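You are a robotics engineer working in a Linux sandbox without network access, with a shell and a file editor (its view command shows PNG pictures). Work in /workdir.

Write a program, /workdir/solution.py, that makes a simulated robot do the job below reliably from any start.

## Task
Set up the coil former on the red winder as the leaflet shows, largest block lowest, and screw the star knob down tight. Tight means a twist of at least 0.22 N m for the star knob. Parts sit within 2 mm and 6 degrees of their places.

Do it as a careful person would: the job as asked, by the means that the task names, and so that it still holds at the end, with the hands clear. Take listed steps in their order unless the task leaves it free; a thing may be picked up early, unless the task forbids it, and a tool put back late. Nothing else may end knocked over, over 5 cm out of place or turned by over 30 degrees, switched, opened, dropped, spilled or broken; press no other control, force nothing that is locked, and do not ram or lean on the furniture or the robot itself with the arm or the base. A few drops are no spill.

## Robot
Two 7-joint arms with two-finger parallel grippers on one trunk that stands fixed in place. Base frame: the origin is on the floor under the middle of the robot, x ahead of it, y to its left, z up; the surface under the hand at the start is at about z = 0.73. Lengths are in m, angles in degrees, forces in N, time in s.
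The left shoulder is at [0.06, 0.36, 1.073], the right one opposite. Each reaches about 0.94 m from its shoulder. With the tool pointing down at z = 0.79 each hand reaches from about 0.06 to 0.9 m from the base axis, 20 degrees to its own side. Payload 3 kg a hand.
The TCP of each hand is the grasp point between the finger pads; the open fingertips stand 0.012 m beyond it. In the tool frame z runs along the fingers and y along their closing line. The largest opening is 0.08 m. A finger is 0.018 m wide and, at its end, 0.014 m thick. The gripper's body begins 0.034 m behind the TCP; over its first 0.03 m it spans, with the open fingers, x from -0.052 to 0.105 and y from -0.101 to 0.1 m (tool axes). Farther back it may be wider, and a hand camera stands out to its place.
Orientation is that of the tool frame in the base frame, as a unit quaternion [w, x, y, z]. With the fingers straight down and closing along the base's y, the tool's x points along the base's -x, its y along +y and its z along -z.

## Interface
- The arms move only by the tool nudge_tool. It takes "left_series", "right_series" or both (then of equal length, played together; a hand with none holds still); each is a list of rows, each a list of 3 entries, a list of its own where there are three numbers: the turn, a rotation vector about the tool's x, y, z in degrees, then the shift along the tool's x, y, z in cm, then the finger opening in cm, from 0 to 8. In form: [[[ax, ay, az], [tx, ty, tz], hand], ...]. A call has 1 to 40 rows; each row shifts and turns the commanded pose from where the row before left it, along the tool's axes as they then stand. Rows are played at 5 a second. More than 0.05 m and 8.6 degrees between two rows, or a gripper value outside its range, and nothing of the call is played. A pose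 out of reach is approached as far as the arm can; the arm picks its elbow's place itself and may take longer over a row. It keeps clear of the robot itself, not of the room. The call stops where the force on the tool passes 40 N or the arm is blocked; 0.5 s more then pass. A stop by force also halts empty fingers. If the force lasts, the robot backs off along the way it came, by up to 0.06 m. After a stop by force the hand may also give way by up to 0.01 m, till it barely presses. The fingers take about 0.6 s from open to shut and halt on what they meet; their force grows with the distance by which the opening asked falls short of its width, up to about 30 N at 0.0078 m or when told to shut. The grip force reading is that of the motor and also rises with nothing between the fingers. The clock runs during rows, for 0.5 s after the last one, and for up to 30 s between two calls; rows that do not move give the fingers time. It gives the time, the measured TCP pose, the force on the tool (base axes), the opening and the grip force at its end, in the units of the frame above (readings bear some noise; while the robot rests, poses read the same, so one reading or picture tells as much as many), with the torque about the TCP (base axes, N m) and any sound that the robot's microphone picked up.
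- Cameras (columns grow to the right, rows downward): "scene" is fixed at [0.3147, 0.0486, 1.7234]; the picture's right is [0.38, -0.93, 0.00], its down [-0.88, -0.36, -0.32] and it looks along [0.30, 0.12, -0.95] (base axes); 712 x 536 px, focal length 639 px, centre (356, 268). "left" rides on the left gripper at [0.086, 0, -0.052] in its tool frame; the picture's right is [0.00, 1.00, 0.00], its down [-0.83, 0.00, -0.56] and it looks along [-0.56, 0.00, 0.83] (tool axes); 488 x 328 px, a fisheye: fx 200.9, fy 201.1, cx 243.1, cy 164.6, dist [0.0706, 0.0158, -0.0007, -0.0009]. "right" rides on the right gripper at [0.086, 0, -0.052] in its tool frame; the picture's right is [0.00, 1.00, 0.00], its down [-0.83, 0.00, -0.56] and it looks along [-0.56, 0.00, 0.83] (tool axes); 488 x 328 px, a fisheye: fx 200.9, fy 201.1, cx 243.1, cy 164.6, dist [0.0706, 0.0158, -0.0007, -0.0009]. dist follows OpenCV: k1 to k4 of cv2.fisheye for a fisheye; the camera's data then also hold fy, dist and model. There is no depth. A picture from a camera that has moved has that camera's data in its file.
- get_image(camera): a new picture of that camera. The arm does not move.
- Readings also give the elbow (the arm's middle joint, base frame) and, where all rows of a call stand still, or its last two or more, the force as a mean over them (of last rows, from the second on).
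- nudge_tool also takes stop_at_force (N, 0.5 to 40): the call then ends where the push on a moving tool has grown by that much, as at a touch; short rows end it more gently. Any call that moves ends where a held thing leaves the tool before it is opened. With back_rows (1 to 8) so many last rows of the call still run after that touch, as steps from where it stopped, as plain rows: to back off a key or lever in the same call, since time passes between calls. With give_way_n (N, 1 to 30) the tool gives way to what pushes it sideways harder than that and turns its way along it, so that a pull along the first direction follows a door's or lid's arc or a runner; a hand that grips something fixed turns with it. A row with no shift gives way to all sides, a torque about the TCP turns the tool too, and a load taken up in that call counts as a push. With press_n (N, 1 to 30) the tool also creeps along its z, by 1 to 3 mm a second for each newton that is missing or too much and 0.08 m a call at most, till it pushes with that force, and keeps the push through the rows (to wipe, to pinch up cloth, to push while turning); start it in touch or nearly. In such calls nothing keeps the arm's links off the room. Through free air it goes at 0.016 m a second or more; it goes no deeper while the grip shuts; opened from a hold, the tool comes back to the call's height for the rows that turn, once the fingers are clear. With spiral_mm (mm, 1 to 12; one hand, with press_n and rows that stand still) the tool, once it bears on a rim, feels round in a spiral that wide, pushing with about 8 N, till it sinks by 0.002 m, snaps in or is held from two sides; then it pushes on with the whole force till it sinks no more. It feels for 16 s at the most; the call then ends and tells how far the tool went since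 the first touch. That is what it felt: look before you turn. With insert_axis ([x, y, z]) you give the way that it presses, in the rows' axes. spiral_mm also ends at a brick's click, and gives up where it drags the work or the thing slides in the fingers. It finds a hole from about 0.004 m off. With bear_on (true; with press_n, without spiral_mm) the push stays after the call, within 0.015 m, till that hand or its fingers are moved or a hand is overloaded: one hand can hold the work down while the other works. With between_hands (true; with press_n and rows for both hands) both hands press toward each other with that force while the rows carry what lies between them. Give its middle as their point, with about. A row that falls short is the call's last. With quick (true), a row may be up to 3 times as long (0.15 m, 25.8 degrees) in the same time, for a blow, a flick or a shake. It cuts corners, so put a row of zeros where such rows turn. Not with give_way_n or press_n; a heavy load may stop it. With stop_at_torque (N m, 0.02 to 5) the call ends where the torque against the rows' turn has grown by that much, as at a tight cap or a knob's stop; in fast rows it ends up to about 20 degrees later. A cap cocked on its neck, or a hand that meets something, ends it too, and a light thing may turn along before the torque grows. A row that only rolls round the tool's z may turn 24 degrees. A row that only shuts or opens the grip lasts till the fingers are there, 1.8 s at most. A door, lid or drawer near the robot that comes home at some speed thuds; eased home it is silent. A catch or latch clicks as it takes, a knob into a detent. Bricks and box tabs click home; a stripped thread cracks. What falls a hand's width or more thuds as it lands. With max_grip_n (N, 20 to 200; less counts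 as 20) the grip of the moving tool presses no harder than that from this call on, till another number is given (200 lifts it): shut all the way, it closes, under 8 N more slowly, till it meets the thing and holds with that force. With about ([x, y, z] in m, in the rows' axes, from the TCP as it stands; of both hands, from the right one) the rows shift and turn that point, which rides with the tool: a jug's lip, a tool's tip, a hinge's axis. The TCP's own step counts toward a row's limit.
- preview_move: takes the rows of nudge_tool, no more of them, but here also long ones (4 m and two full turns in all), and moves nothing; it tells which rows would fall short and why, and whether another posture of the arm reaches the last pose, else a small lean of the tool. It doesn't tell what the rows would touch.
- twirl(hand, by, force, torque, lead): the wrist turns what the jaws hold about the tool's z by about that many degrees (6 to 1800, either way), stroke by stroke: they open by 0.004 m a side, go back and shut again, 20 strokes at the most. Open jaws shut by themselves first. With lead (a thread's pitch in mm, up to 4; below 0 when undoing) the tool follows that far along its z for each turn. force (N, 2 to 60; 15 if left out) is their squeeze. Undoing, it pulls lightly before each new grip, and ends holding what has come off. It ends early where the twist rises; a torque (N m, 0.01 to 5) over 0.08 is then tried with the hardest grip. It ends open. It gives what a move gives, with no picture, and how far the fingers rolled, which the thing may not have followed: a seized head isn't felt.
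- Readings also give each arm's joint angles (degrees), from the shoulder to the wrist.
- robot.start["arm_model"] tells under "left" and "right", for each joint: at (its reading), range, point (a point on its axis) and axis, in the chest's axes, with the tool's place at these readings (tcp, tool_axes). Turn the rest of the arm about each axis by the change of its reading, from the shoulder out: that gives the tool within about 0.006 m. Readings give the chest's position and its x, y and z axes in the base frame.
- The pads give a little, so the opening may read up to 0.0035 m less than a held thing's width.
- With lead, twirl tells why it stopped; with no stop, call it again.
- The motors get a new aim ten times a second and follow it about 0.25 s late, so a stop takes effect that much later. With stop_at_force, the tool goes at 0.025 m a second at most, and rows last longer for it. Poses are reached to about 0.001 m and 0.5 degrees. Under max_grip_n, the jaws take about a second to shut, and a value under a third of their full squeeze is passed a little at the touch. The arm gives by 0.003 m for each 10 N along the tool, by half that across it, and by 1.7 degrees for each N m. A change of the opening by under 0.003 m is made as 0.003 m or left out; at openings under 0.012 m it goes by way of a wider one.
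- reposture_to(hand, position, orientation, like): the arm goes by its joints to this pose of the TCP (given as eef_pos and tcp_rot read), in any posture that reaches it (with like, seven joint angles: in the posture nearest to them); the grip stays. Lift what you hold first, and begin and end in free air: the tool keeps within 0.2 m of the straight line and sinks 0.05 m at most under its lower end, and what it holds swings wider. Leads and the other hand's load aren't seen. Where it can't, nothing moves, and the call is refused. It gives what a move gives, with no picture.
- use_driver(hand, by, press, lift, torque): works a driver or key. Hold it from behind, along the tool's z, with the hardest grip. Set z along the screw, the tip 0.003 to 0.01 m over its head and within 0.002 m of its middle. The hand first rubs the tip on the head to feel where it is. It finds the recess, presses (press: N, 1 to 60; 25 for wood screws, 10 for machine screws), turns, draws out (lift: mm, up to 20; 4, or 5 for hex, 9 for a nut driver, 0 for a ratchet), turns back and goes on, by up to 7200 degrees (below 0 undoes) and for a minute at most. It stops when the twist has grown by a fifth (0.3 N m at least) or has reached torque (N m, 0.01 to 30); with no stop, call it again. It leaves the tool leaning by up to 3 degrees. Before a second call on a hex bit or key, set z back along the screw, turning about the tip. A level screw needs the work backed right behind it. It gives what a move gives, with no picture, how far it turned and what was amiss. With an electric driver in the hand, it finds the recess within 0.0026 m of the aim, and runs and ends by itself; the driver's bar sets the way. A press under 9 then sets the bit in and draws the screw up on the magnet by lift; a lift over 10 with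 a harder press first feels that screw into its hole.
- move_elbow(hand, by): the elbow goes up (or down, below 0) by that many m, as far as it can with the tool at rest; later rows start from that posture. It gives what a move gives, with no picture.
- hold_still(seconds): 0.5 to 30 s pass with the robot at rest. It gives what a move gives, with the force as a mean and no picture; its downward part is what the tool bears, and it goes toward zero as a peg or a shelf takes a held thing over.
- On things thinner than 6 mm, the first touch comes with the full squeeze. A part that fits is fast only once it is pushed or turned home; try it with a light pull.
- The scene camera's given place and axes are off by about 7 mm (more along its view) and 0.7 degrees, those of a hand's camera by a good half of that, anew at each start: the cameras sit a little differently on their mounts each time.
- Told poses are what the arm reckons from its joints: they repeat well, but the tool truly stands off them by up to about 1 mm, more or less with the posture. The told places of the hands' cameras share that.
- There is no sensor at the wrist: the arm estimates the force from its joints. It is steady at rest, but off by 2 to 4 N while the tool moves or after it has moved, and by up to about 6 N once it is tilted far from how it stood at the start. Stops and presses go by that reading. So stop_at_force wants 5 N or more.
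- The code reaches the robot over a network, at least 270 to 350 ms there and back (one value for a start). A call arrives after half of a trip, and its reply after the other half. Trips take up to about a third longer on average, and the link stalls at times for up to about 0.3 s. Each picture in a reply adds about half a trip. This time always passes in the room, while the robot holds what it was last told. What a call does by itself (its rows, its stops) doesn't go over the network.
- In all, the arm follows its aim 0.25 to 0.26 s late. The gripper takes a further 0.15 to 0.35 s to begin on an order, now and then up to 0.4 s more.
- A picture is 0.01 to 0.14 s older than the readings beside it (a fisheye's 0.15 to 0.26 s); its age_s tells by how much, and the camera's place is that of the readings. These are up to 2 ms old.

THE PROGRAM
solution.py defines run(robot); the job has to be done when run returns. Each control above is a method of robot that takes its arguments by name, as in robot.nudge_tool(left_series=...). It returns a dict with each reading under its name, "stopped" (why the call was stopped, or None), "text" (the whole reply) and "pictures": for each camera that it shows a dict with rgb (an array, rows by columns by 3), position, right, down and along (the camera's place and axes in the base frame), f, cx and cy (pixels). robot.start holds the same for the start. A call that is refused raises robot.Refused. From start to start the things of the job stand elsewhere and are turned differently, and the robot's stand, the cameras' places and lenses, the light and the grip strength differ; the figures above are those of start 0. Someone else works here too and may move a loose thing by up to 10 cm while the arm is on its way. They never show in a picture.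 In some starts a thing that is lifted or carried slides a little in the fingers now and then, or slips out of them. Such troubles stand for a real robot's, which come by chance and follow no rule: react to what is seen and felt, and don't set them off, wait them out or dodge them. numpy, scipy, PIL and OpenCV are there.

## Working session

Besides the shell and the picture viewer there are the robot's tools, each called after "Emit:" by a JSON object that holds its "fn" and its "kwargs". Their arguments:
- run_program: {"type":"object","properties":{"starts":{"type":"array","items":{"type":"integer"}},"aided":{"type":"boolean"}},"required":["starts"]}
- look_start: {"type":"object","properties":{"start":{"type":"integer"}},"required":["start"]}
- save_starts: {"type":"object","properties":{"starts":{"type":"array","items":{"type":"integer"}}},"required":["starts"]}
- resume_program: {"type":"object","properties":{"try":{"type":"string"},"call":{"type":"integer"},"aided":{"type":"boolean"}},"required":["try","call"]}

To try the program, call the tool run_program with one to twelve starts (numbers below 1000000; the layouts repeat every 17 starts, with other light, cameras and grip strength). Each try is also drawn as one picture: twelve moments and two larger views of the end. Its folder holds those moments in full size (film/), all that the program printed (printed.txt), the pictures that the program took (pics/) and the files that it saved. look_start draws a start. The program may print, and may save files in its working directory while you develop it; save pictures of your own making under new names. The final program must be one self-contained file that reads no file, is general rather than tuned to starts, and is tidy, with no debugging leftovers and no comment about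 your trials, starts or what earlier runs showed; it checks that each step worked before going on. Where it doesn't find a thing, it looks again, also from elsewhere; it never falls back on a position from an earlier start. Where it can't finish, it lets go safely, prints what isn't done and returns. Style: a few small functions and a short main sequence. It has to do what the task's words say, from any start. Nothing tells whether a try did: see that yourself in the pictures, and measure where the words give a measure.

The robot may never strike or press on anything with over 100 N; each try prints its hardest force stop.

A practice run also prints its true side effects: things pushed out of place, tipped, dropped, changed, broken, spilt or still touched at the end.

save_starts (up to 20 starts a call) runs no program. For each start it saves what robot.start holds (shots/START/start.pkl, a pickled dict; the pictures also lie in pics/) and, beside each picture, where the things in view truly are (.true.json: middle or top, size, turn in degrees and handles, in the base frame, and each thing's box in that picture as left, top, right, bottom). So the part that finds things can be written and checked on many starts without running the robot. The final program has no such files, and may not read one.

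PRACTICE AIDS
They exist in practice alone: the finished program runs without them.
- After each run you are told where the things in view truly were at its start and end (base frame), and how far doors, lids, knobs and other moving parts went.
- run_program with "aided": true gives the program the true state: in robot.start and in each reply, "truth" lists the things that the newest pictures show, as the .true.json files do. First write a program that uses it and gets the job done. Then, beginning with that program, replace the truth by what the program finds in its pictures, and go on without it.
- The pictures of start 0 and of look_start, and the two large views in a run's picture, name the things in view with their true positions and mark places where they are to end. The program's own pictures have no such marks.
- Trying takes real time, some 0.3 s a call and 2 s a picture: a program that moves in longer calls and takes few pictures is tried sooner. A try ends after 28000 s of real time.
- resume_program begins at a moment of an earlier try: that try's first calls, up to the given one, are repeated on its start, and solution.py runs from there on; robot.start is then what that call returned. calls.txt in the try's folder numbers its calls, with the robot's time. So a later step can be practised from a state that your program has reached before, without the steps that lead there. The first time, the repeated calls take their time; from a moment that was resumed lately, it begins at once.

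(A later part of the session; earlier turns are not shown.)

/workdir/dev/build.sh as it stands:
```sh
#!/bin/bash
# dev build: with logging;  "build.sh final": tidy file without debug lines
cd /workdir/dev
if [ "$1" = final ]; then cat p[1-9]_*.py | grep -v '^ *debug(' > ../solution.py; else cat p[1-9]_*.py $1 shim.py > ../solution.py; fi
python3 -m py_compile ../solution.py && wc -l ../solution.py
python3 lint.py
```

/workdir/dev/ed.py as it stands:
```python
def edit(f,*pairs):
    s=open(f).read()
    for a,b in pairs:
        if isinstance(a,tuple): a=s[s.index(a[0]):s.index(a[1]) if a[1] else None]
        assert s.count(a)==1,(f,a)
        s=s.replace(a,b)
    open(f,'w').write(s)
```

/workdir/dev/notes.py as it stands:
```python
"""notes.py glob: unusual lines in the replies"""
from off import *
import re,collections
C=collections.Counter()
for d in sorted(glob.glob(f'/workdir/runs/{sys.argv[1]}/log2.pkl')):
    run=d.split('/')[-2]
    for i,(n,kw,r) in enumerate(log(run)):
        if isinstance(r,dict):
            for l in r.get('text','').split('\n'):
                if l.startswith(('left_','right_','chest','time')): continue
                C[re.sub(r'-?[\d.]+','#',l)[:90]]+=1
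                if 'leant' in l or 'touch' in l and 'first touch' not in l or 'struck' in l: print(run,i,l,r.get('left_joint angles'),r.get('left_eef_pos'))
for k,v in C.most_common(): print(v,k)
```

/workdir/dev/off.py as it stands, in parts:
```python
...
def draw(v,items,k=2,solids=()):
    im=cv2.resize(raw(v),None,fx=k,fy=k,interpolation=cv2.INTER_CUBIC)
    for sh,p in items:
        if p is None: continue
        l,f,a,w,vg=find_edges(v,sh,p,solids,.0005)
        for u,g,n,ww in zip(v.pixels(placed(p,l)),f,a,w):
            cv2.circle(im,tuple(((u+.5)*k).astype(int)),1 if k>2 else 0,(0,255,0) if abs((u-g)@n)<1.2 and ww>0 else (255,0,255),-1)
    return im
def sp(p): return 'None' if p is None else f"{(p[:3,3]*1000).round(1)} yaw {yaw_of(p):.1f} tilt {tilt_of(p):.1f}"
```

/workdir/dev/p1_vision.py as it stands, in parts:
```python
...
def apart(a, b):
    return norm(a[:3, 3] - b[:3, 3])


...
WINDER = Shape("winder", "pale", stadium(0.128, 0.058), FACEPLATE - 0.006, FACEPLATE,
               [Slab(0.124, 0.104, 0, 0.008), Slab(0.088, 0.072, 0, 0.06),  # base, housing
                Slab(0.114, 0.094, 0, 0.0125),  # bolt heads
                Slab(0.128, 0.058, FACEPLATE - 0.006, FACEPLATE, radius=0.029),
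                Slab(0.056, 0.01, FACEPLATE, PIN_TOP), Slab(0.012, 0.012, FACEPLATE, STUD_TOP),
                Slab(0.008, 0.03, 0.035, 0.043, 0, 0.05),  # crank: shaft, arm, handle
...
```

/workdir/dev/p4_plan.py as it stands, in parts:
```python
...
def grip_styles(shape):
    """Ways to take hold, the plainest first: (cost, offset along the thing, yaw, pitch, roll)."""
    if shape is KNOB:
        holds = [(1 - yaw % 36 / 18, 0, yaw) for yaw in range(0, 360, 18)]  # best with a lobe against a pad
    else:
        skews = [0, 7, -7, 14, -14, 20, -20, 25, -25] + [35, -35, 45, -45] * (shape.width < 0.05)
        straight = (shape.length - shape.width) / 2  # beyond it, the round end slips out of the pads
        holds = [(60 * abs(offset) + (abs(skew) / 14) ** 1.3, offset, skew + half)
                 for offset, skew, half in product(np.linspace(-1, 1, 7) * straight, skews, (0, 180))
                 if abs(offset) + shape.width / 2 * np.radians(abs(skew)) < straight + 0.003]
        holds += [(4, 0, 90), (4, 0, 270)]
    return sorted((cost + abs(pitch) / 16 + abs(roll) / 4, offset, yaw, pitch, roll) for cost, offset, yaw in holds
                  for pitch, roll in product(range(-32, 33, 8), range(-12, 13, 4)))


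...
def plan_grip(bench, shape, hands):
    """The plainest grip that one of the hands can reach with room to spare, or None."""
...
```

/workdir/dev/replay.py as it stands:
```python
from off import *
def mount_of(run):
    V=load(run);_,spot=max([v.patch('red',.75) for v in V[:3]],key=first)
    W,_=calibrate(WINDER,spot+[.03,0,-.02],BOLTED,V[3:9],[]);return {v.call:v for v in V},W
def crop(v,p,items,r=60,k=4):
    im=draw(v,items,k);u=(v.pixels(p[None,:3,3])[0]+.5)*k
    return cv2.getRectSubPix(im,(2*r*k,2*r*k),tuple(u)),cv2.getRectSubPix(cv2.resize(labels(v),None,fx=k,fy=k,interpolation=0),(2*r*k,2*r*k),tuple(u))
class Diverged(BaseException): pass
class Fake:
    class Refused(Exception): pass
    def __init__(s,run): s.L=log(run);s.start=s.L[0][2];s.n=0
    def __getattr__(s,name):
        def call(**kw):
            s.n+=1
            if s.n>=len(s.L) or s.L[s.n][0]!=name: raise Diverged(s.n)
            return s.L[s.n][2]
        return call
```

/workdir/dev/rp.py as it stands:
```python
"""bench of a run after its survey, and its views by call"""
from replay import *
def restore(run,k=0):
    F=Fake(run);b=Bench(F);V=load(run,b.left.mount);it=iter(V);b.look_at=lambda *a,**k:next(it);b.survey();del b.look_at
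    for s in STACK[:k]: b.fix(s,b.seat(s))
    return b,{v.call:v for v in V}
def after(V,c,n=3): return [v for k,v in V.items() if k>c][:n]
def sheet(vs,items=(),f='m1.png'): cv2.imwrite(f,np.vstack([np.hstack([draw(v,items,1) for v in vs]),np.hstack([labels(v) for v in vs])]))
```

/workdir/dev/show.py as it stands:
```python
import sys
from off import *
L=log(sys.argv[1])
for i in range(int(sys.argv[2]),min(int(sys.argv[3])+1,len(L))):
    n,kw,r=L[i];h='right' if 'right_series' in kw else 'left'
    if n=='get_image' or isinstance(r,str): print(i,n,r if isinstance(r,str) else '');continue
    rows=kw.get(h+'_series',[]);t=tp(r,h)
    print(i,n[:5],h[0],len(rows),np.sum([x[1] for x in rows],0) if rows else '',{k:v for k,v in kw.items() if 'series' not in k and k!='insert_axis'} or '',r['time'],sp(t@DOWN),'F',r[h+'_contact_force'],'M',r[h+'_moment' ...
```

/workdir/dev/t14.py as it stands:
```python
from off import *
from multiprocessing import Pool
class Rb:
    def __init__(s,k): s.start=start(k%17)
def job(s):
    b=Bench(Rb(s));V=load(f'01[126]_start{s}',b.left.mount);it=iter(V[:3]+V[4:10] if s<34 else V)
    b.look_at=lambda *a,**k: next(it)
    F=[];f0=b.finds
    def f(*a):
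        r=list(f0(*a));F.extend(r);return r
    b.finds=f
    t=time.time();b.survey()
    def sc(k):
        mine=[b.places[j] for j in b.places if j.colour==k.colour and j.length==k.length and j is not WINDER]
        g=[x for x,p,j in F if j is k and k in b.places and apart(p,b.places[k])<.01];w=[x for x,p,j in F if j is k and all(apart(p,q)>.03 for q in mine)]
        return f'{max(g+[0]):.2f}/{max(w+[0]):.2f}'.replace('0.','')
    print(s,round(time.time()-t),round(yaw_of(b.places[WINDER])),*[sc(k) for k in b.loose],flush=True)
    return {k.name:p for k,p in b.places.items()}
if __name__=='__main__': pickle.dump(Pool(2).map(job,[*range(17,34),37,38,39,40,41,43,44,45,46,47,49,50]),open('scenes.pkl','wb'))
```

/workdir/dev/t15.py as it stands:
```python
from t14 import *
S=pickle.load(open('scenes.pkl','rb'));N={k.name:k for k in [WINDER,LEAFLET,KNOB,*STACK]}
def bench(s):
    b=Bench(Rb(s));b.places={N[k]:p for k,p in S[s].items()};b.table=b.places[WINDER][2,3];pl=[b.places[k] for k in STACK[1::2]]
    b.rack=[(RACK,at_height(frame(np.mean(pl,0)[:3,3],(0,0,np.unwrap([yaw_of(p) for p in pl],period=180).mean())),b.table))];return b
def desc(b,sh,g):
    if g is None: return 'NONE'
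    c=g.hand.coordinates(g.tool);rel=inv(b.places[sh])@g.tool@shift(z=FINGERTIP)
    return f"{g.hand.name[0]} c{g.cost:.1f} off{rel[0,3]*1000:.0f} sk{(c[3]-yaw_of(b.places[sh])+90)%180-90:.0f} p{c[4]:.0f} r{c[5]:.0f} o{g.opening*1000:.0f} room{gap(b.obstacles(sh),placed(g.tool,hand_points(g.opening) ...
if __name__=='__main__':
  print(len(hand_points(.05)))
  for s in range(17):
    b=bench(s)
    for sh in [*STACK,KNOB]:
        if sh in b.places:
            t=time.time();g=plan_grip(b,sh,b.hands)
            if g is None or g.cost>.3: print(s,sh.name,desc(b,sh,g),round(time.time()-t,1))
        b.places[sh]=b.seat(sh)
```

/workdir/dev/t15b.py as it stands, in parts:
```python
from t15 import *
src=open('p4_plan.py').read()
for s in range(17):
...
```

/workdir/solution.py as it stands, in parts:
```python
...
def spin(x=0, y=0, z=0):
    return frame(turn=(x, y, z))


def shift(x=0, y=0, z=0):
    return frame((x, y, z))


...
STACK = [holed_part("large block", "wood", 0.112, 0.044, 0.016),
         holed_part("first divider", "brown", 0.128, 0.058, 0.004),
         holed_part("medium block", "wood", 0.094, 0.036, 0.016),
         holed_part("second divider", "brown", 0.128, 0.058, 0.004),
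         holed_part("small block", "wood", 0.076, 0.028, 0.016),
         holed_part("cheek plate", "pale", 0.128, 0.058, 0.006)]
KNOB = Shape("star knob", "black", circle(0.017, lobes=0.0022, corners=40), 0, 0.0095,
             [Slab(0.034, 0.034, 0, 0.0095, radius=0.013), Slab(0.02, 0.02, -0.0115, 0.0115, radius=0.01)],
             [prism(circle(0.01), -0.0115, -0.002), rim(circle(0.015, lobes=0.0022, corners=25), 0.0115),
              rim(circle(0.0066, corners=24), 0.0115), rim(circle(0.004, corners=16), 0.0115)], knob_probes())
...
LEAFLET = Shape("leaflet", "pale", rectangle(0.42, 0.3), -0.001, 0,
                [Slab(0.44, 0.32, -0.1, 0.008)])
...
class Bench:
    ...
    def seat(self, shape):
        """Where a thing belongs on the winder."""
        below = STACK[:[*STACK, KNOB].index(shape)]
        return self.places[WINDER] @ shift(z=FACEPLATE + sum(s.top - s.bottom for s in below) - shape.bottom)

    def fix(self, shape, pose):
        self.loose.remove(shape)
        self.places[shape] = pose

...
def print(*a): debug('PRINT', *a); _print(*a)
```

```bash
cd /workdir/dev; sed -n 882p ../solution.py; python3 - <<'E'
from ed import edit
edit('p4_plan.py',("range(-32, 33, 8)","range(-32, 33, 4)"),
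("np.radians(abs(skew)) < straight + 0.003]","np.radians(abs(skew)) < straight + 0.003]"))
E
cat > t41.py <<'E'
from t15 import *
rng=np.random.default_rng(0)
for s in range(int(sys.argv[1]),17,2):
    R={}
    for k in range(6):
        b=bench(s);b.table+=rng.normal(0,.0003)
        for sh in b.places: b.places[sh]=shift(*rng.normal(0,.005 if sh is LEAFLET else .001,2))@b.places[sh]@spin(z=rng.normal(0,.4))
        for sh in [*STACK,KNOB]:
            if sh in b.places:
                t=time.time();g=plan_grip(b,sh,b.hands);R.setdefault(sh.name,[]).append((g.cost if g else 99,time.time()-t))
            b.fix(sh,b.seat(sh))
    for n,v in R.items():
        v=np.array(v)
        if v[:,0].max()>4: print(s,n,v[:,0].round(1),v[:,1].max().round(1))
E
(python3 t41.py 0 > a.txt & python3 t41.py 1 > b.txt; wait); cat a.txt b.txt
```

```text
                options.append((2 * bare + 10 * room + 30 * clear - apart(tool, hand.tool) / 4 - abs(turn) / 1000, tool))
2 medium block [4.6 4.7 4.6 4.6 4.6 4.9] 3.5
2 cheek plate [2.8 4.7 4.5 4.6 6.2 2.9] 3.5
6 large block [5.3 5.3 5.3 6.9 5.3 5.3] 5.9
8 cheek plate [6.1 5.9 5.9 5.7 5.9 5.7] 1.6
12 first divider [3.3 3.2 4.5 3.2 2.6 3.4] 3.7
1 large block [9.1 8.1 8.5 9.2 6.1 6.5] 6.5
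1 small block [7.4 7.6 7.8 7.3 7.2 7.2] 8.7
3 medium block [4.3 4.8 4.7 4.2 3.9 4.4] 1.5
3 cheek plate [4.3 4.3 4.3 4.3 4.4 4.4] 0.9
```

```bash
cd /workdir/dev; python3 - <<'E'
from ed import edit
edit('p4_plan.py',("""                options.append((2 * bare + 10 * room + 30 * clear - apart(tool, hand.tool) / 4 - abs(turn) / 1000, tool))
""","""                effort = apart(tool, hand.tool) / 4 + abs(turn) / 1000
                options.append((2 * bare + 10 * room + 30 * clear - effort, tool))
"""))
E
./build.sh
```

```text
1201 ../solution.py
unused [] long []
```

Emit:
{"fn": "run_program", "kwargs": {"starts": [51,52,53,54,56,57,59,61,62,63,64,66]}}

```text
start 51: the program ran to its end; ended at 680 s after 202 calls; force stops 0; side effects: none; picture: runs/025_start51/film.png
truly, at the start (base frame, m): large former block middle [0.525, 0.168, 0.738], turned 59.0 degrees; divider plate middle [0.585, 0.407, 0.746], turned -93.0 degrees; medium former block middle [0.611, -0.022, 0.738], turned 86.0 degrees; divider plate middle [0.68, 0.41, 0.746], turned -90.0 degrees; small former block middle [0.768, 0.176, 0.738], turned 43.0 degrees; cheek plate middle [0.77, 0.41, 0.747], turned -90.0 degrees; star knob middle [0.691, -0.051, 0.741], turned 172.0 degrees
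truly, at the end (base frame, m): large former block middle [0.63, 0.22, 0.81], turned -90.0 degrees; divider plate middle [0.63, 0.22, 0.84], turned -90.0 degrees; medium former block middle [0.63, 0.22, 0.83], turned 90.0 degrees; divider plate middle [0.63, 0.22, 0.82], turned -90.0 degrees; small former block middle [0.63, 0.22, 0.85], turned -90.0 degrees; cheek plate middle [0.63, 0.22, 0.861], turned -90.0 degrees; star knob middle [0.63, 0.22, 0.875], turned 110.0 degrees
The star knob takes a twist of 0.72 N m.
calls 202 real 890 cpu 59

start 52: the program ran to its end; ended at 794 s after 236 calls; force stops 0; side effects: none; picture: runs/025_start52/film.png
truly, at the start (base frame, m): large former block middle [0.754, 0.227, 0.738], turned 101.0 degrees; divider plate middle [0.59, 0.41, 0.746], turned -90.0 degrees; medium former block middle [0.748, 0.022, 0.738], turned -100.0 degrees; divider plate middle [0.685, 0.414, 0.746], turned -86.0 degrees; small former block middle [0.559, 0.235, 0.738], turned 103.0 degrees; cheek plate middle [0.764, 0.419, 0.747], turned -91.0 degrees; star knob middle [0.58, 0.14, 0.741], turned -30.0 degrees
truly, at the end (base frame, m): large former block middle [0.63, 0.22, 0.81], turned 90.0 degrees; divider plate middle [0.63, 0.22, 0.84], turned -90.0 degrees; medium former block middle [0.63, 0.22, 0.83], turned -90.0 degrees; divider plate middle [0.63, 0.22, 0.82], turned -90.0 degrees; small former block middle [0.63, 0.22, 0.85], turned 90.0 degrees; cheek plate middle [0.63, 0.22, 0.861], turned -90.0 degrees; star knob middle [0.63, 0.22, 0.875], turned -105.0 degrees
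The star knob takes a twist of 0.73 N m.
calls 236 real 1089 cpu 75

start 53: the program ran to its end; ended at 869 s after 272 calls; force stops 0; side effects: none; picture: runs/025_start53/film.png
truly, at the start (base frame, m): large former block middle [0.781, -0.113, 0.738], turned 81.0 degrees; divider plate middle [0.64, 0.26, 0.746], turned -90.0 degrees; medium former block middle [0.764, 0.009, 0.738], turned 85.0 degrees; divider plate middle [0.722, 0.259, 0.746], turned -90.0 degrees; small former block middle [0.467, -0.158, 0.738], turned 142.0 degrees; cheek plate middle [0.82, 0.26, 0.747], turned -90.0 degrees; star knob middle [0.616, 0.005, 0.741], turned 31.0 degrees
truly, at the end (base frame, m): large former block middle [0.68, 0.07, 0.81], turned 90.0 degrees; divider plate middle [0.68, 0.07, 0.84], turned -90.0 degrees; medium former block middle [0.68, 0.071, 0.83], turned 90.0 degrees; divider plate middle [0.68, 0.07, 0.82], turned -90.0 degrees; small former block middle [0.68, 0.07, 0.85], turned 90.0 degrees; cheek plate middle [0.68, 0.07, 0.861], turned -90.0 degrees; star knob middle [0.68, 0.07, 0.875], turned -26.0 degrees
The star knob takes a twist of 0.48 N m.
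calls 272 real 1105 cpu 85

start 54: the program ran to its end; ended at 736 s after 217 calls; force stops 0; side effects: none; picture: runs/025_start54/film.png
truly, at the start (base frame, m): large former block middle [0.63, 0.104, 0.738], turned -8.0 degrees; divider plate middle [0.69, 0.41, 0.746], turned -90.0 degrees; medium former block middle [0.861, 0.101, 0.738], turned 24.0 degrees; divider plate middle [0.785, 0.407, 0.746], turned -91.0 degrees; small former block middle [0.529, -0.01, 0.738], turned -64.0 degrees; cheek plate middle [0.874, 0.411, 0.747], turned -93.0 degrees; star knob middle [0.622, 0.196, 0.741], turned 120.0 degrees
truly, at the end (base frame, m): large former block middle [0.73, 0.22, 0.81], turned -90.0 degrees; divider plate middle [0.73, 0.22, 0.84], turned -90.0 degrees; medium former block middle [0.73, 0.22, 0.83], turned -90.0 degrees; divider plate middle [0.73, 0.22, 0.82], turned -90.0 degrees; small former block middle [0.73, 0.22, 0.85], turned -90.0 degrees; cheek plate middle [0.73, 0.22, 0.861], turned -90.0 degrees; star knob middle [0.73, 0.22, 0.875], turned -28.0 degrees
The star knob takes a twist of 0.56 N m.
calls 217 real 999 cpu 68

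start 56: the program ran to its end; ended at 740 s after 233 calls; force stops 1, the hardest at 40 N; side effects: none; picture: runs/025_start56/film.png
truly, at the start (base frame, m): large former block middle [0.675, -0.056, 0.738], turned -107.0 degrees; divider plate middle [0.59, 0.31, 0.746], turned -90.0 degrees; medium former block middle [0.502, 0.076, 0.738], turned 2.0 degrees; divider plate middle [0.686, 0.312, 0.746], turned -88.0 degrees; small former block middle [0.657, -0.21, 0.738], turned 116.0 degrees; cheek plate middle [0.77, 0.31, 0.747], turned -90.0 degrees; star knob middle [0.747, 0.083, 0.742], turned -71.0 degrees
truly, at the end (base frame, m): large former block middle [0.63, 0.12, 0.81], turned -90.0 degrees; divider plate middle [0.63, 0.121, 0.84], turned -90.0 degrees; medium former block middle [0.63, 0.121, 0.83], turned -90.0 degrees; divider plate middle [0.63, 0.121, 0.82], turned -90.0 degrees; small former block middle [0.63, 0.12, 0.85], turned 90.0 degrees; cheek plate middle [0.63, 0.12, 0.861], turned -89.0 degrees; star knob middle [0.63, 0.12, 0.875], turned -101.0 degrees
The star knob takes a twist of 0.56 N m.
calls 233 real 930 cpu 65

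start 57: the program ran to its end; ended at 992 s after 289 calls; force stops 3, the hardest at 71 N; side effects: none; picture: runs/025_start57/film.png
truly, at the start (base frame, m): large former block middle [0.735, -0.005, 0.738], turned 108.0 degrees; divider plate middle [0.59, 0.21, 0.746], turned -90.0 degrees; medium former block middle [0.46, 0.07, 0.738], turned 42.0 degrees; divider plate middle [0.68, 0.21, 0.746], turned -90.0 degrees; small former block middle [0.543, -0.136, 0.738], turned 32.0 degrees; cheek plate middle [0.771, 0.217, 0.747], turned -91.0 degrees; star knob middle [0.755, 0.111, 0.741], turned 108.0 degrees
truly, at the end (base frame, m): large former block middle [0.63, 0.02, 0.81], turned 90.0 degrees; divider plate middle [0.63, 0.02, 0.82], turned -90.0 degrees; medium former block middle [0.63, 0.02, 0.83], turned 90.0 degrees; divider plate middle [0.63, 0.02, 0.84], turned -90.0 degrees; small former block middle [0.63, 0.02, 0.85], turned 90.0 degrees; cheek plate middle [0.63, 0.02, 0.861], turned -90.0 degrees; star knob middle [0.63, 0.02, 0.875], turned 6.0 degrees
Trying again: stopped in row 1 (left hand): the force on the tool changed by as much as was asked; the commanded pose now lies on the row's line, as far along as the tool got.
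Trying again: the star knob has been moved.
Not done: the star knob is nowhere to be seen. Not on the winder: star knob.
calls 289 real 1241 cpu 158

start 59: the program ran to its end; ended at 660 s after 191 calls; force stops 0; side effects: none; picture: runs/025_start59/film.png
truly, at the start (base frame, m): large former block middle [0.586, 0.342, 0.738], turned 33.0 degrees; divider plate middle [0.69, 0.46, 0.746], turned -90.0 degrees; medium former block middle [0.648, -0.014, 0.738], turned 15.0 degrees; divider plate middle [0.78, 0.453, 0.746], turned -86.0 degrees; small former block middle [0.673, 0.111, 0.738], turned -142.0 degrees; cheek plate middle [0.877, 0.468, 0.747], turned -89.0 degrees; star knob middle [0.569, 0.231, 0.741], turned -166.0 degrees
truly, at the end (base frame, m): large former block middle [0.73, 0.27, 0.81], turned -90.0 degrees; divider plate middle [0.73, 0.27, 0.82], turned -89.0 degrees; medium former block middle [0.73, 0.27, 0.83], turned 90.0 degrees; divider plate middle [0.73, 0.27, 0.84], turned -89.0 degrees; small former block middle [0.73, 0.27, 0.85], turned -89.0 degrees; cheek plate middle [0.73, 0.27, 0.861], turned -91.0 degrees; star knob middle [0.73, 0.27, 0.875], turned 102.0 degrees
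The star knob takes a twist of 0.52 N m.
calls 191 real 1040 cpu 42

start 61: the program ran to its end; ended at 610 s after 191 calls; force stops 0; side effects: none; picture: runs/025_start61/film.png
truly, at the start (base frame, m): large former block middle [0.607, -0.15, 0.738], turned 144.0 degrees; divider plate middle [0.695, 0.414, 0.746], turned -96.0 degrees; medium former block middle [0.771, -0.015, 0.738], turned 68.0 degrees; divider plate middle [0.778, 0.416, 0.746], turned -92.0 degrees; small former block middle [0.726, 0.085, 0.738], turned -142.0 degrees; cheek plate middle [0.865, 0.405, 0.747], turned -92.0 degrees; star knob middle [0.665, -0.043, 0.741], turned -73.0 degrees
truly, at the end (base frame, m): large former block middle [0.73, 0.22, 0.81], turned 90.0 degrees; divider plate middle [0.73, 0.22, 0.82], turned -90.0 degrees; medium former block middle [0.73, 0.22, 0.83], turned 90.0 degrees; divider plate middle [0.73, 0.22, 0.84], turned -90.0 degrees; small former block middle [0.73, 0.22, 0.85], turned -90.0 degrees; cheek plate middle [0.73, 0.22, 0.861], turned -90.0 degrees; star knob middle [0.73, 0.22, 0.875], turned -143.0 degrees
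The star knob takes a twist of 0.39 N m.
calls 191 real 871 cpu 41

start 62: the program ran to its end; ended at 724 s after 252 calls; force stops 0; side effects: none; picture: runs/025_start62/film.png
truly, at the start (base frame, m): large former block middle [0.662, -0.031, 0.738], turned -7.0 degrees; divider plate middle [0.64, 0.31, 0.746], turned -90.0 degrees; medium former block middle [0.544, 0.234, 0.738], turned -62.0 degrees; divider plate middle [0.733, 0.314, 0.746], turned -91.0 degrees; small former block middle [0.762, -0.159, 0.738], turned -1.0 degrees; cheek plate middle [0.821, 0.309, 0.747], turned -85.0 degrees; star knob middle [0.799, 0.101, 0.741], turned -92.0 degrees
truly, at the end (base frame, m): large former block middle [0.68, 0.12, 0.81], turned -90.0 degrees; divider plate middle [0.68, 0.12, 0.82], turned -90.0 degrees; medium former block middle [0.68, 0.12, 0.83], turned -90.0 degrees; divider plate middle [0.68, 0.12, 0.84], turned -90.0 degrees; small former block middle [0.68, 0.12, 0.85], turned -90.0 degrees; cheek plate middle [0.68, 0.12, 0.861], turned -90.0 degrees; star knob middle [0.877, 0.039, 0.741], turned -92.0 degrees
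Trying again: the star knob has been moved.
Trying again: there is no room to get at the star knob.
Trying again: there is no room to get at the star knob.
Trying again: there is no room to get at the star knob.
Trying again: there is no room to get at the star knob.
Trying again: there is no room to get at the star knob.
Trying again: there is no room to get at the star knob.
Trying again: there is no room to get at the star knob.
Trying again: there is no room to get at the star knob.
Trying again: there is no room to get at the star knob.
Trying again: there is no room to get at the star knob.
Trying again: there is no room to get at the star knob.
Not done: the star knob could not be screwed tight. Not on the winder: star knob.
calls 252 real 881 cpu 149

start 63: the program ran to its end; ended at 689 s after 201 calls; force stops 0; side effects: none; picture: runs/025_start63/film.png
truly, at the start (base frame, m): large former block middle [0.806, 0.086, 0.738], turned -165.0 degrees; divider plate middle [0.643, 0.37, 0.746], turned -89.0 degrees; medium former block middle [0.586, 0.05, 0.738], turned -51.0 degrees; divider plate middle [0.722, 0.362, 0.746], turned -86.0 degrees; small former block middle [0.538, -0.143, 0.738], turned 37.0 degrees; cheek plate middle [0.813, 0.36, 0.747], turned -87.0 degrees; star knob middle [0.581, 0.154, 0.741], turned -149.0 degrees
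truly, at the end (base frame, m): large former block middle [0.68, 0.171, 0.81], turned 90.0 degrees; divider plate middle [0.68, 0.17, 0.82], turned -90.0 degrees; medium former block middle [0.68, 0.17, 0.83], turned -90.0 degrees; divider plate middle [0.68, 0.17, 0.84], turned -90.0 degrees; small former block middle [0.68, 0.17, 0.85], turned 91.0 degrees; cheek plate middle [0.68, 0.17, 0.861], turned -90.0 degrees; star knob middle [0.68, 0.17, 0.875], turned 110.0 degrees
Trying again: the star knob has been moved.
The star knob takes a twist of 0.45 N m.
calls 201 real 1052 cpu 60

start 64: the program ran to its end; ended at 757 s after 225 calls; force stops 0; side effects: none; picture: runs/025_start64/film.png
truly, at the start (base frame, m): large former block middle [0.495, -0.282, 0.738], turned -56.0 degrees; divider plate middle [0.638, 0.26, 0.746], turned -92.0 degrees; medium former block middle [0.683, -0.034, 0.738], turned -152.0 degrees; divider plate middle [0.723, 0.261, 0.746], turned -91.0 degrees; small former block middle [0.634, -0.175, 0.738], turned -6.0 degrees; cheek plate middle [0.821, 0.256, 0.747], turned -86.0 degrees; star knob middle [0.589, -0.039, 0.741], turned 61.0 degrees
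truly, at the end (base frame, m): large former block middle [0.68, 0.07, 0.81], turned -90.0 degrees; divider plate middle [0.68, 0.07, 0.84], turned -90.0 degrees; medium former block middle [0.68, 0.07, 0.83], turned -90.0 degrees; divider plate middle [0.68, 0.07, 0.82], turned -90.0 degrees; small former block middle [0.68, 0.071, 0.85], turned -90.0 degrees; cheek plate middle [0.68, 0.07, 0.861], turned -90.0 degrees; star knob middle [0.68, 0.07, 0.875], turned -65.0 degrees
The star knob takes a twist of 0.61 N m.
calls 225 real 1038 cpu 66

start 66: the program ran to its end; ended at 721 s after 221 calls; force stops 0; side effects: none; picture: runs/025_start66/film.png
truly, at the start (base frame, m): large former block middle [0.599, 0.049, 0.738], turned -83.0 degrees; divider plate middle [0.594, 0.365, 0.746], turned -89.0 degrees; medium former block middle [0.452, 0.19, 0.738], turned -11.0 degrees; divider plate middle [0.691, 0.363, 0.746], turned -92.0 degrees; small former block middle [0.812, -0.099, 0.738], turned 178.0 degrees; cheek plate middle [0.775, 0.367, 0.747], turned -93.0 degrees; star knob middle [0.701, -0.022, 0.741], turned 0.0 degrees
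truly, at the end (base frame, m): large former block middle [0.63, 0.17, 0.81], turned -90.0 degrees; divider plate middle [0.63, 0.17, 0.82], turned -90.0 degrees; medium former block middle [0.63, 0.17, 0.83], turned -90.0 degrees; divider plate middle [0.63, 0.17, 0.84], turned -90.0 degrees; small former block middle [0.63, 0.17, 0.85], turned -90.0 degrees; cheek plate middle [0.63, 0.17, 0.861], turned -89.0 degrees; star knob middle [0.63, 0.17, 0.875], turned -74.0 degrees
The star knob takes a twist of 0.55 N m.
calls 221 real 1060 cpu 44
```

```bash
cd /workdir; echo == 57; grep -v -E '^[0-9]+ +(seat [a-r]|seat s[em]|threaded)|it sank' runs/025_start57/debug.txt | cut -c1-170 | awk '$1<45 || $1>150' | head -70; echo == 56; grep -B6 -A6 "limit" runs/025_start56/debug.txt | cut -c1-170; cd dev; python3 notes.py '025*' | grep -v -E "^[0-9]+ (left joints|right joints|taken)"
```

```text
== 57
19 grip left 5.26 [0.743 -0.024 0.75 -217 4.05 0.033] 0.08 [0.024 0.008 0]
21 confirm large block 0.93 (735.0 -4.2 738.1 y-72.6 t0.1)
21 grip left 6.84 [0.743 -0.023 0.749 -218 4.02 4.05] 0.08 [0.025 0.001 0]
27    t=75.5 nudge_tool: stopped in row 1 (left hand): the force on the tool changed by as much as was asked; the commanded pose now li 
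27 PRINT Trying again: stopped in row 1 (left hand): the force on the tool changed by as much as was asked; the commanded pose now lies on the row's line, as far along as
27 rest [0.63 0.44 0.751 -187 4 4] (612.1 453.2 740.2 y-41.6 t0.4)
28    t=78.5 nudge_tool: stopped in row 3 (left hand): the force on the tool passed its limit at 70 N (the readings are from after the  
28 rest [0.63 0.44 0.751 -186 4 4] (611.9 452.8 740.2 y-40.4 t0.4)
29    t=81.6 nudge_tool: stopped in row 3 (left hand): the force on the tool passed its limit at 71 N (the readings are from after the  
29 rest [0.63 0.44 0.751 -185 4 4] (611.7 452.6 740.2 y-39.7 t0.4)
30    t=84.5 nudge_tool: stopped in row 3 (left hand): the force on the tool passed its limit at 45 N (the readings are from after the  
38 likeliest large block 0.945 (728.9 0.6 738.3 y-44.3 t0.0)
38 grip left 6.19 [0.745 -0.012 0.749 -189 3.99 4] 0.08 [0.019 0.005 0]
40 confirm large block 0.931 (728.5 0.7 738.3 y-44.5 t0.0)
40 grip left 6.19 [0.744 -0.012 0.749 -190 3.96 4.01] 0.08 [0.02 0 0]
164 likeliest cheek plate 0.974 (770.8 216.7 746.9 y-90.7 t0.0)
164 grip left 0.474 [0.771 0.217 0.751 -83.7 0.014 -0.041] 0.08 [0 0 0]
166 confirm cheek plate 0.928 (771.0 216.8 746.8 y-90.9 t0.1)
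166 grip left 0.475 [0.771 0.217 0.751 -83.9 0.101 -0.053] 0.08 [0 0 0]
173 load 0.704 (-0.8 -0.3 -5.1 y-5.2 t0.8) was (0.2 -0.4 -4.3 y-6.8 t0.1) 0.059
175 load 0.713 (-0.5 0.0 -4.1 y-5.0 t0.4) was (-0.8 -0.3 -5.1 y-5.2 t0.8) 0.059
183 grip left 0.107 [0.754 0.111 0.752 -108 0.063 -0.045] 0.055 [0 0 0]
185 confirm star knob 0.832 (754.7 110.7 741.9 y-126.4 t0.1)
185 grip left 0.109 [0.754 0.111 0.752 -108 0.062 -0.037] 0.055 [0 0 0]
187 PRINT Trying again: the star knob has been moved.
194 likeliest star knob 0.911 (820.5 98.2 741.5 y-130.9 t0.0)
194 grip left 0.648 [0.819 0.1 0.752 -4.91 -8.02 0.013] 0.055 [0 0 0]
196 confirm star knob 0.833 (820.4 98.5 741.5 y-131.0 t0.0)
196 grip left 0.647 [0.819 0.1 0.752 -4.96 -8.01 0.015] 0.055 [0 0 0]
203 load 0.644 (-0.5 0.1 -11.1 y-125.6 t7.5) was (-0.3 -1.5 -10.6 y-125.7 t8.3) 0.035
203 rest [0.63 0.44 0.755 -4.95 -7 -0] (630.9 440.1 743.6 y-130.7 t0.8)
208 grip left 0.00835 [0.631 0.439 0.752 -40.5 -0 -0] 0.055 [0 0 0]
210 confirm star knob 0.862 (631.3 440.4 741.5 y-131.6 t0.0)
210 grip left 0.0114 [0.631 0.439 0.752 -41.6 -0.01 -0.001] 0.055 [0 0 0]
218 load 0.778 (-1.2 0.1 -12.1 y-89.7 t0.7) was (-0.6 2.0 -11.1 y-90.2 t0.2) 0.035
220 load 0.725 (-0.8 0.5 -11.6 y-90.2 t0.7) was (-1.2 0.1 -12.1 y-89.7 t0.7) 0.035
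225    t=773.4 twirl: the twist at the wrist rose to the torque asked for 
225 twirl 2 (630.2 19.4 887.9 y152.5 t179.4) 381
231 seat star knob 0.741 (0.4 -0.7 -1.9 y7.7 t0.2)
234    t=802.9 twirl: the twist at the wrist rose to the torque asked for 
234 twirl 0 (629.7 19.9 884.4 y112.6 t179.9) 0
240 seat star knob 0.503 (-0.1 -0.8 -1.0 y41.7 t0.3)
246 likeliest star knob 0.496 (433.1 -268.7 876.2 y-137.3 t11.2)
252 likeliest star knob 0.52 (277.1 -579.4 778.5 y-120.0 t8.9)
258 likeliest star knob 0.403 (257.7 451.5 758.0 y-64.0 t45.4)
264 likeliest star knob 0.433 (264.5 684.5 750.5 y-62.5 t89.8)
270 likeliest star knob 0.466 (371.1 -108.4 900.5 y179.1 t39.6)
276 likeliest star knob 0.521 (1175.1 -268.2 743.1 y-9.6 t85.5)
282 likeliest star knob 0.557 (253.9 669.8 741.5 y-129.0 t0.0)
288 likeliest star knob 0.318 (260.9 -278.5 828.3 y-124.8 t45.4)
288 PRINT Not done: the star knob is nowhere to be seen. Not on the winder: star knob.
289 PRINT calls 289 real 1241 cpu 158
== 56
131 grip left 2.19 [0.77 0.326 0.752 -83 -15.9 -0.071] 0.08 [0 0 0]
138 load 0.615 (13.7 -0.7 -8.7 y-2.8 t16.1) was (13.1 -1.3 -9.2 y-7.4 t16.1) 0.0581
138 rest [0.45 0.47 0.746 -82.8 -16 -0] (451.3 454.4 741.6 y-85.4 t0.3)
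143 grip left 0.135 [0.451 0.455 0.743 -85.4 -0 -0] 0.078 [0 0 0]
145 confirm cheek plate 0.964 (451.7 453.6 732.4 y-85.7 t0.1)
145 grip left 0.135 [0.452 0.454 0.743 -85.7 0.059 0] 0.078 [0 0 0]
149    t=386.1 nudge_tool: stopped in row 13 (left hand): the force on the tool passed its limit at 40 N (the readings are from after the 
153 load 0.74 (-0.1 -0.3 -10.3 y-0.1 t0.3) was (0.3 -0.8 -10.5 y0.1 t0.3) 0.0572
155 load 0.729 (-0.6 0.0 -10.6 y0.1 t0.2) was (-0.1 -0.3 -10.3 y-0.1 t0.3) 0.0572
157    t=409.2 nudge_tool: stopped in row 5 (left hand): it sank and bears again, or is held from two sides; the commanded pose is now th 
157 threaded 18.2 short 0 entry 18 (0.7 0.1 0.2 y-0.5 t0.5) [-0.0003, 0.0, 0.0]
163 seat cheek plate 0.797 (-0.2 -0.1 -0.3 y0.3 t0.9)
163 grip left 1.29 [0.748 0.085 0.752 35.6 7.98 0.032] 0.055 [0.002 0.01 0]
244 stops so far: #, the hardest at # N
44 the left tool went since the first touch: [#, #, #]
34 fingers rolled: #
34 strokes: #
23 stopped in row # (left hand): it sank and bears again, or is held from two sides; the comm
12 stopped: the twist at the wrist rose to the torque asked for
4 stopped in row # (left hand): the force on the tool passed its limit at # N (the readings 
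1 stopped in row # (left hand): the force on the tool changed by as much as was asked; the c
1 stopped in row # (right hand): the force on the tool changed by as much as was asked; the 
```

```bash
cd /workdir/dev; python3 show.py 025_start57 23 32 30;python3 show.py 025_start57 221 236 30;  python3 show.py 025_start56 147 151 30; grep -B3 -A3 "(right hand)" ../runs/025*/debug.txt | cut -c1-150; cat > t33.py <<'E'
from rp import *
b,V=restore('025_start57',6)
print(b.table,sp(b.places[WINDER]))
seat=b.seat(KNOB)
vs=[V[k] for k in V if 226<k<=246]
print([v.call for v in vs])
rows=[np.hstack([crop(v,seat,[],45,3)[j] for v in vs]) for j in (0,1)]
cv2.imwrite('m1.png',np.vstack(rows))
vs=[V[24]]+after(V,32)
cv2.imwrite('m2.png',np.vstack([np.hstack([draw(v,[],1) for v in p]) for p in (vs[:2],vs[2:])]))
E
python3 t33.py
```

```text
23 nudge l 7 [-1.    1.   14.67]  68.0 [743.  -21.9 779. ] yaw 142.4 tilt 5.7 F [0.1, 0.5, 0.0] M [-0.05, 0.03, 0.12] 0.0799 
24 get_image 
25 nudge l 13 [-0.16  0.33  3.  ] {'stop_at_force': 8} 72.0 [742.7 -24.  748.7] yaw 142.4 tilt 5.8 F [-0.1, 0.5, 2.6] M [-0.16, 0.04, 0.0] 0.0799 
26 nudge l 4 [0. 0. 0.]  74.0 [743.4 -24.7 749.1] yaw 142.1 tilt 6.1 F [3.8, -1.8, 1.8] M [-0.18, 0.07, -0.32] 0.047 
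27 nudge l 2 [ 1.91 -1.61  0.16] {'stop_at_force': 12} 75.5 [752.2 -22.2 749.1] yaw 143.2 tilt 6.4 F [13.8, -2.8, 0.6] M [-0.09, 0.17, 0.21] 0.0451 stopped in row 1 (left hand): 
28 nudge l 13 [  1.36  -1.42 -17.62]  78.5 [751.9 -22.2 749.6] yaw 144.3 tilt 7.0 F [10.4, -6.6, -2.2] M [-0.04, -0.15, 0.29] 0.0449 stopped in row 3 (left hand): 
29 nudge l 13 [  1.36  -1.66 -17.61]  81.6 [752.1 -21.8 750.3] yaw 145.1 tilt 7.9 F [10.5, -5.3, -0.8] M [-0.01, -0.02, 0.2] 0.0449 stopped in row 3 (left hand): 
30 nudge l 13 [  1.38  -2.03 -17.63]  84.5 [752.  -21.5 750.6] yaw 145.3 tilt 8.6 F [7.7, -2.9, -0.2] M [-0.13, -0.08, -0.08] 0.0449 stopped in row 3 (left hand): 
31 nudge l 4 [0. 0. 0.]  87.3 [752.1 -21.4 750.6] yaw 145.3 tilt 8.5 F [1.0, 0.2, 0.2] M [-0.13, 0.02, -0.08] 0.0648 
32 nudge l 9 [  1.32  -2.24 -17.34]  89.9 [751.1 -21.1 927. ] yaw 145.3 tilt 8.5 F [0.2, 0.8, -0.9] M [-0.05, -0.13, 0.0] 0.0648 
221 nudge l 3 [0.05 0.14 2.19]  587.8 [630.   19.3 904.2] yaw -90.2 tilt 0.5 F [-0.6, 0.0, 1.7] M [-0.1, -0.04, -0.01] 0.035 
222 nudge l 5 [0. 0. 0.] {'press_n': 8, 'spiral_mm': 2} 592.4 [629.8  19.3 894. ] yaw -90.6 tilt 0.4 F [0.9, 0.2, 1.8] M [-0.28, 0.07, 0.07] 0.035 stopped in row 5 (left hand): 
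223 twirl l 0  {'hand': 'left', 'by': 900, 'force': 15, 'torque': 0.4, 'lead': 1.25} 658.1 [629.6  19.1 891.8] yaw -91.6 tilt 0.7 F [-0.2, 0.7, 0.9] M [-0.37, 0.08, -0.01] 0.054 
224 twirl l 0  {'hand': 'left', 'by': 900, 'force': 15, 'torque': 0.4, 'lead': 1.25} 724.3 [629.8  19.7 889.3] yaw -91.9 tilt 0.8 F [1.2, 0.9, 0.8] M [-0.1, 0.23, 0.05] 0.054 
225 twirl l 0  {'hand': 'left', 'by': 900, 'force': 15, 'torque': 0.4, 'lead': 1.25} 773.4 [630.2  19.4 887.9] yaw -27.5 tilt 0.6 F [1.0, 0.5, 0.8] M [-0.19, 0.12, 0.13] 0.054 the twist at the wrist rose to
226 nudge l 4 [0. 0. 0.]  775.4 [630.2  19.4 887.9] yaw -27.5 tilt 0.6 F [1.1, 0.5, 0.8] M [-0.19, 0.14, 0.13] 0.0739 
227 nudge l 3 [-0.01  0.04 -3.81]  776.8 [629.9  19.4 925.7] yaw -27.5 tilt 0.6 F [0.7, 0.7, 0.0] M [-0.16, 0.15, -0.05] 0.0739 
228 nudge l 13 [ 0.05  0.09 -0.02]  780.2 [630.8  19.8 926.2] yaw -110.9 tilt 9.8 F [0.4, 0.0, 0.5] M [-0.09, 0.1, -0.1] 0.0739 
229 get_image 
230 nudge l 12 [ 0.04 -0.01  0.03]  783.9 [631.   19.8 926.2] yaw -20.6 tilt 10.0 F [1.7, -0.4, -0.9] M [-0.15, 0.04, 0.07] 0.0739 
231 get_image 
232 nudge l 8 [ 0.14 -0.17  0.04]  787.1 [628.7  20.3 925.5] yaw -64.6 tilt 0.1 F [0.3, 0.6, 2.4] M [-0.22, 0.06, 0.0] 0.055 
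233 nudge l 2 [-0.08 -0.03  4.13] {'stop_at_force': 8} 789.7 [628.2  19.5 884.5] yaw -64.5 tilt 0.1 F [0.3, -0.7, 2.6] M [-0.06, 0.07, 0.09] 0.055 
234 twirl l 0  {'hand': 'left', 'by': 900, 'force': 15, 'torque': 0.4, 'lead': 1.25} 802.9 [629.7  19.9 884.4] yaw -67.4 tilt 0.1 F [-0.1, 0.1, 1.2] M [-0.17, -0.03, 0.01] 0.0542 the twist at the wrist rose to
235 nudge l 4 [0. 0. 0.]  804.9 [629.7  19.9 884.4] yaw -67.4 tilt 0.1 F [0.0, 0.1, 1.2] M [-0.17, -0.03, 0.02] 0.0742 
236 nudge l 3 [-0.   -0.01 -4.16]  806.3 [629.4  19.5 926.2] yaw -67.4 tilt 0.1 F [0.5, -0.8, -1.1] M [-0.13, 0.08, -0.09] 0.0742 
147 nudge l 2 [-0.05  0.19 -0.06]  382.1 [451.6 453.7 773.3] yaw -85.9 tilt 0.4 F [0.2, -0.8, -0.3] M [0.04, -0.11, 0.2] 0.0799 
148 get_image 
149 nudge l 13 [-0.02  0.02  3.05] {'stop_at_force': 8} 386.1 [452.5 454.  743. ] yaw -85.8 tilt 0.3 F [-1.0, -1.6, 0.3] M [-0.04, -0.28, 0.17] 0.0799 stopped in row 13 (left hand):
150 nudge l 4 [0. 0. 0.]  388.1 [452.4 453.9 742.9] yaw -85.8 tilt 0.3 F [-0.6, -1.3, 0.3] M [-0.04, -0.29, 0.16] 0.0572 
151 nudge l 5 [-0.01  0.02 -4.  ] {'stop_at_force': 15} 390.7 [452.5 454.5 783.3] yaw -85.8 tilt 0.3 F [-1.6, -1.5, -1.2] M [0.19, -0.2, 0.2] 0.0572 
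../runs/025_start62/debug.txt-126 grip right 2.15 [0.762 -0.158 0.746 -0.569 -0.063 0.016] 0.048 [0 0 0]
../runs/025_start62/debug.txt-134 load 0.681 (3.0 0.1 -6.6 y179.8 t0.9) was (-0.1 -0.2 -8.4 y179.8 t0.2) 0.0278
../runs/025_start62/debug.txt-134 rest [0.51 -0.07 0.746 -0.343 -1 -0] (513.1 -69.9 739.6 y179.5 t0.8)
../runs/025_start62/debug.txt:137    t=332.4 nudge_tool: stopped in row 13 (right hand): the force on the tool changed by as much as was asked; the co
../runs/025_start62/debug.txt-139 grip left 0.22 [0.513 -0.07 0.746 -0.507 -0 0] 0.048 [0 0 0]
../runs/025_start62/debug.txt-142 confirm small block 0.915 (511.1 -70.4 737.2 y179.7 t0.0)
../runs/025_start62/debug.txt-142 grip left 0.221 [0.511 -0.07 0.746 -0.322 0.012 -0.001] 0.048 [0 0 0]
0.7299726104800045 [630.6  20.3 730. ] yaw -90.2 tilt 0.0
[229, 231, 238, 240, 242, 244, 246]
```

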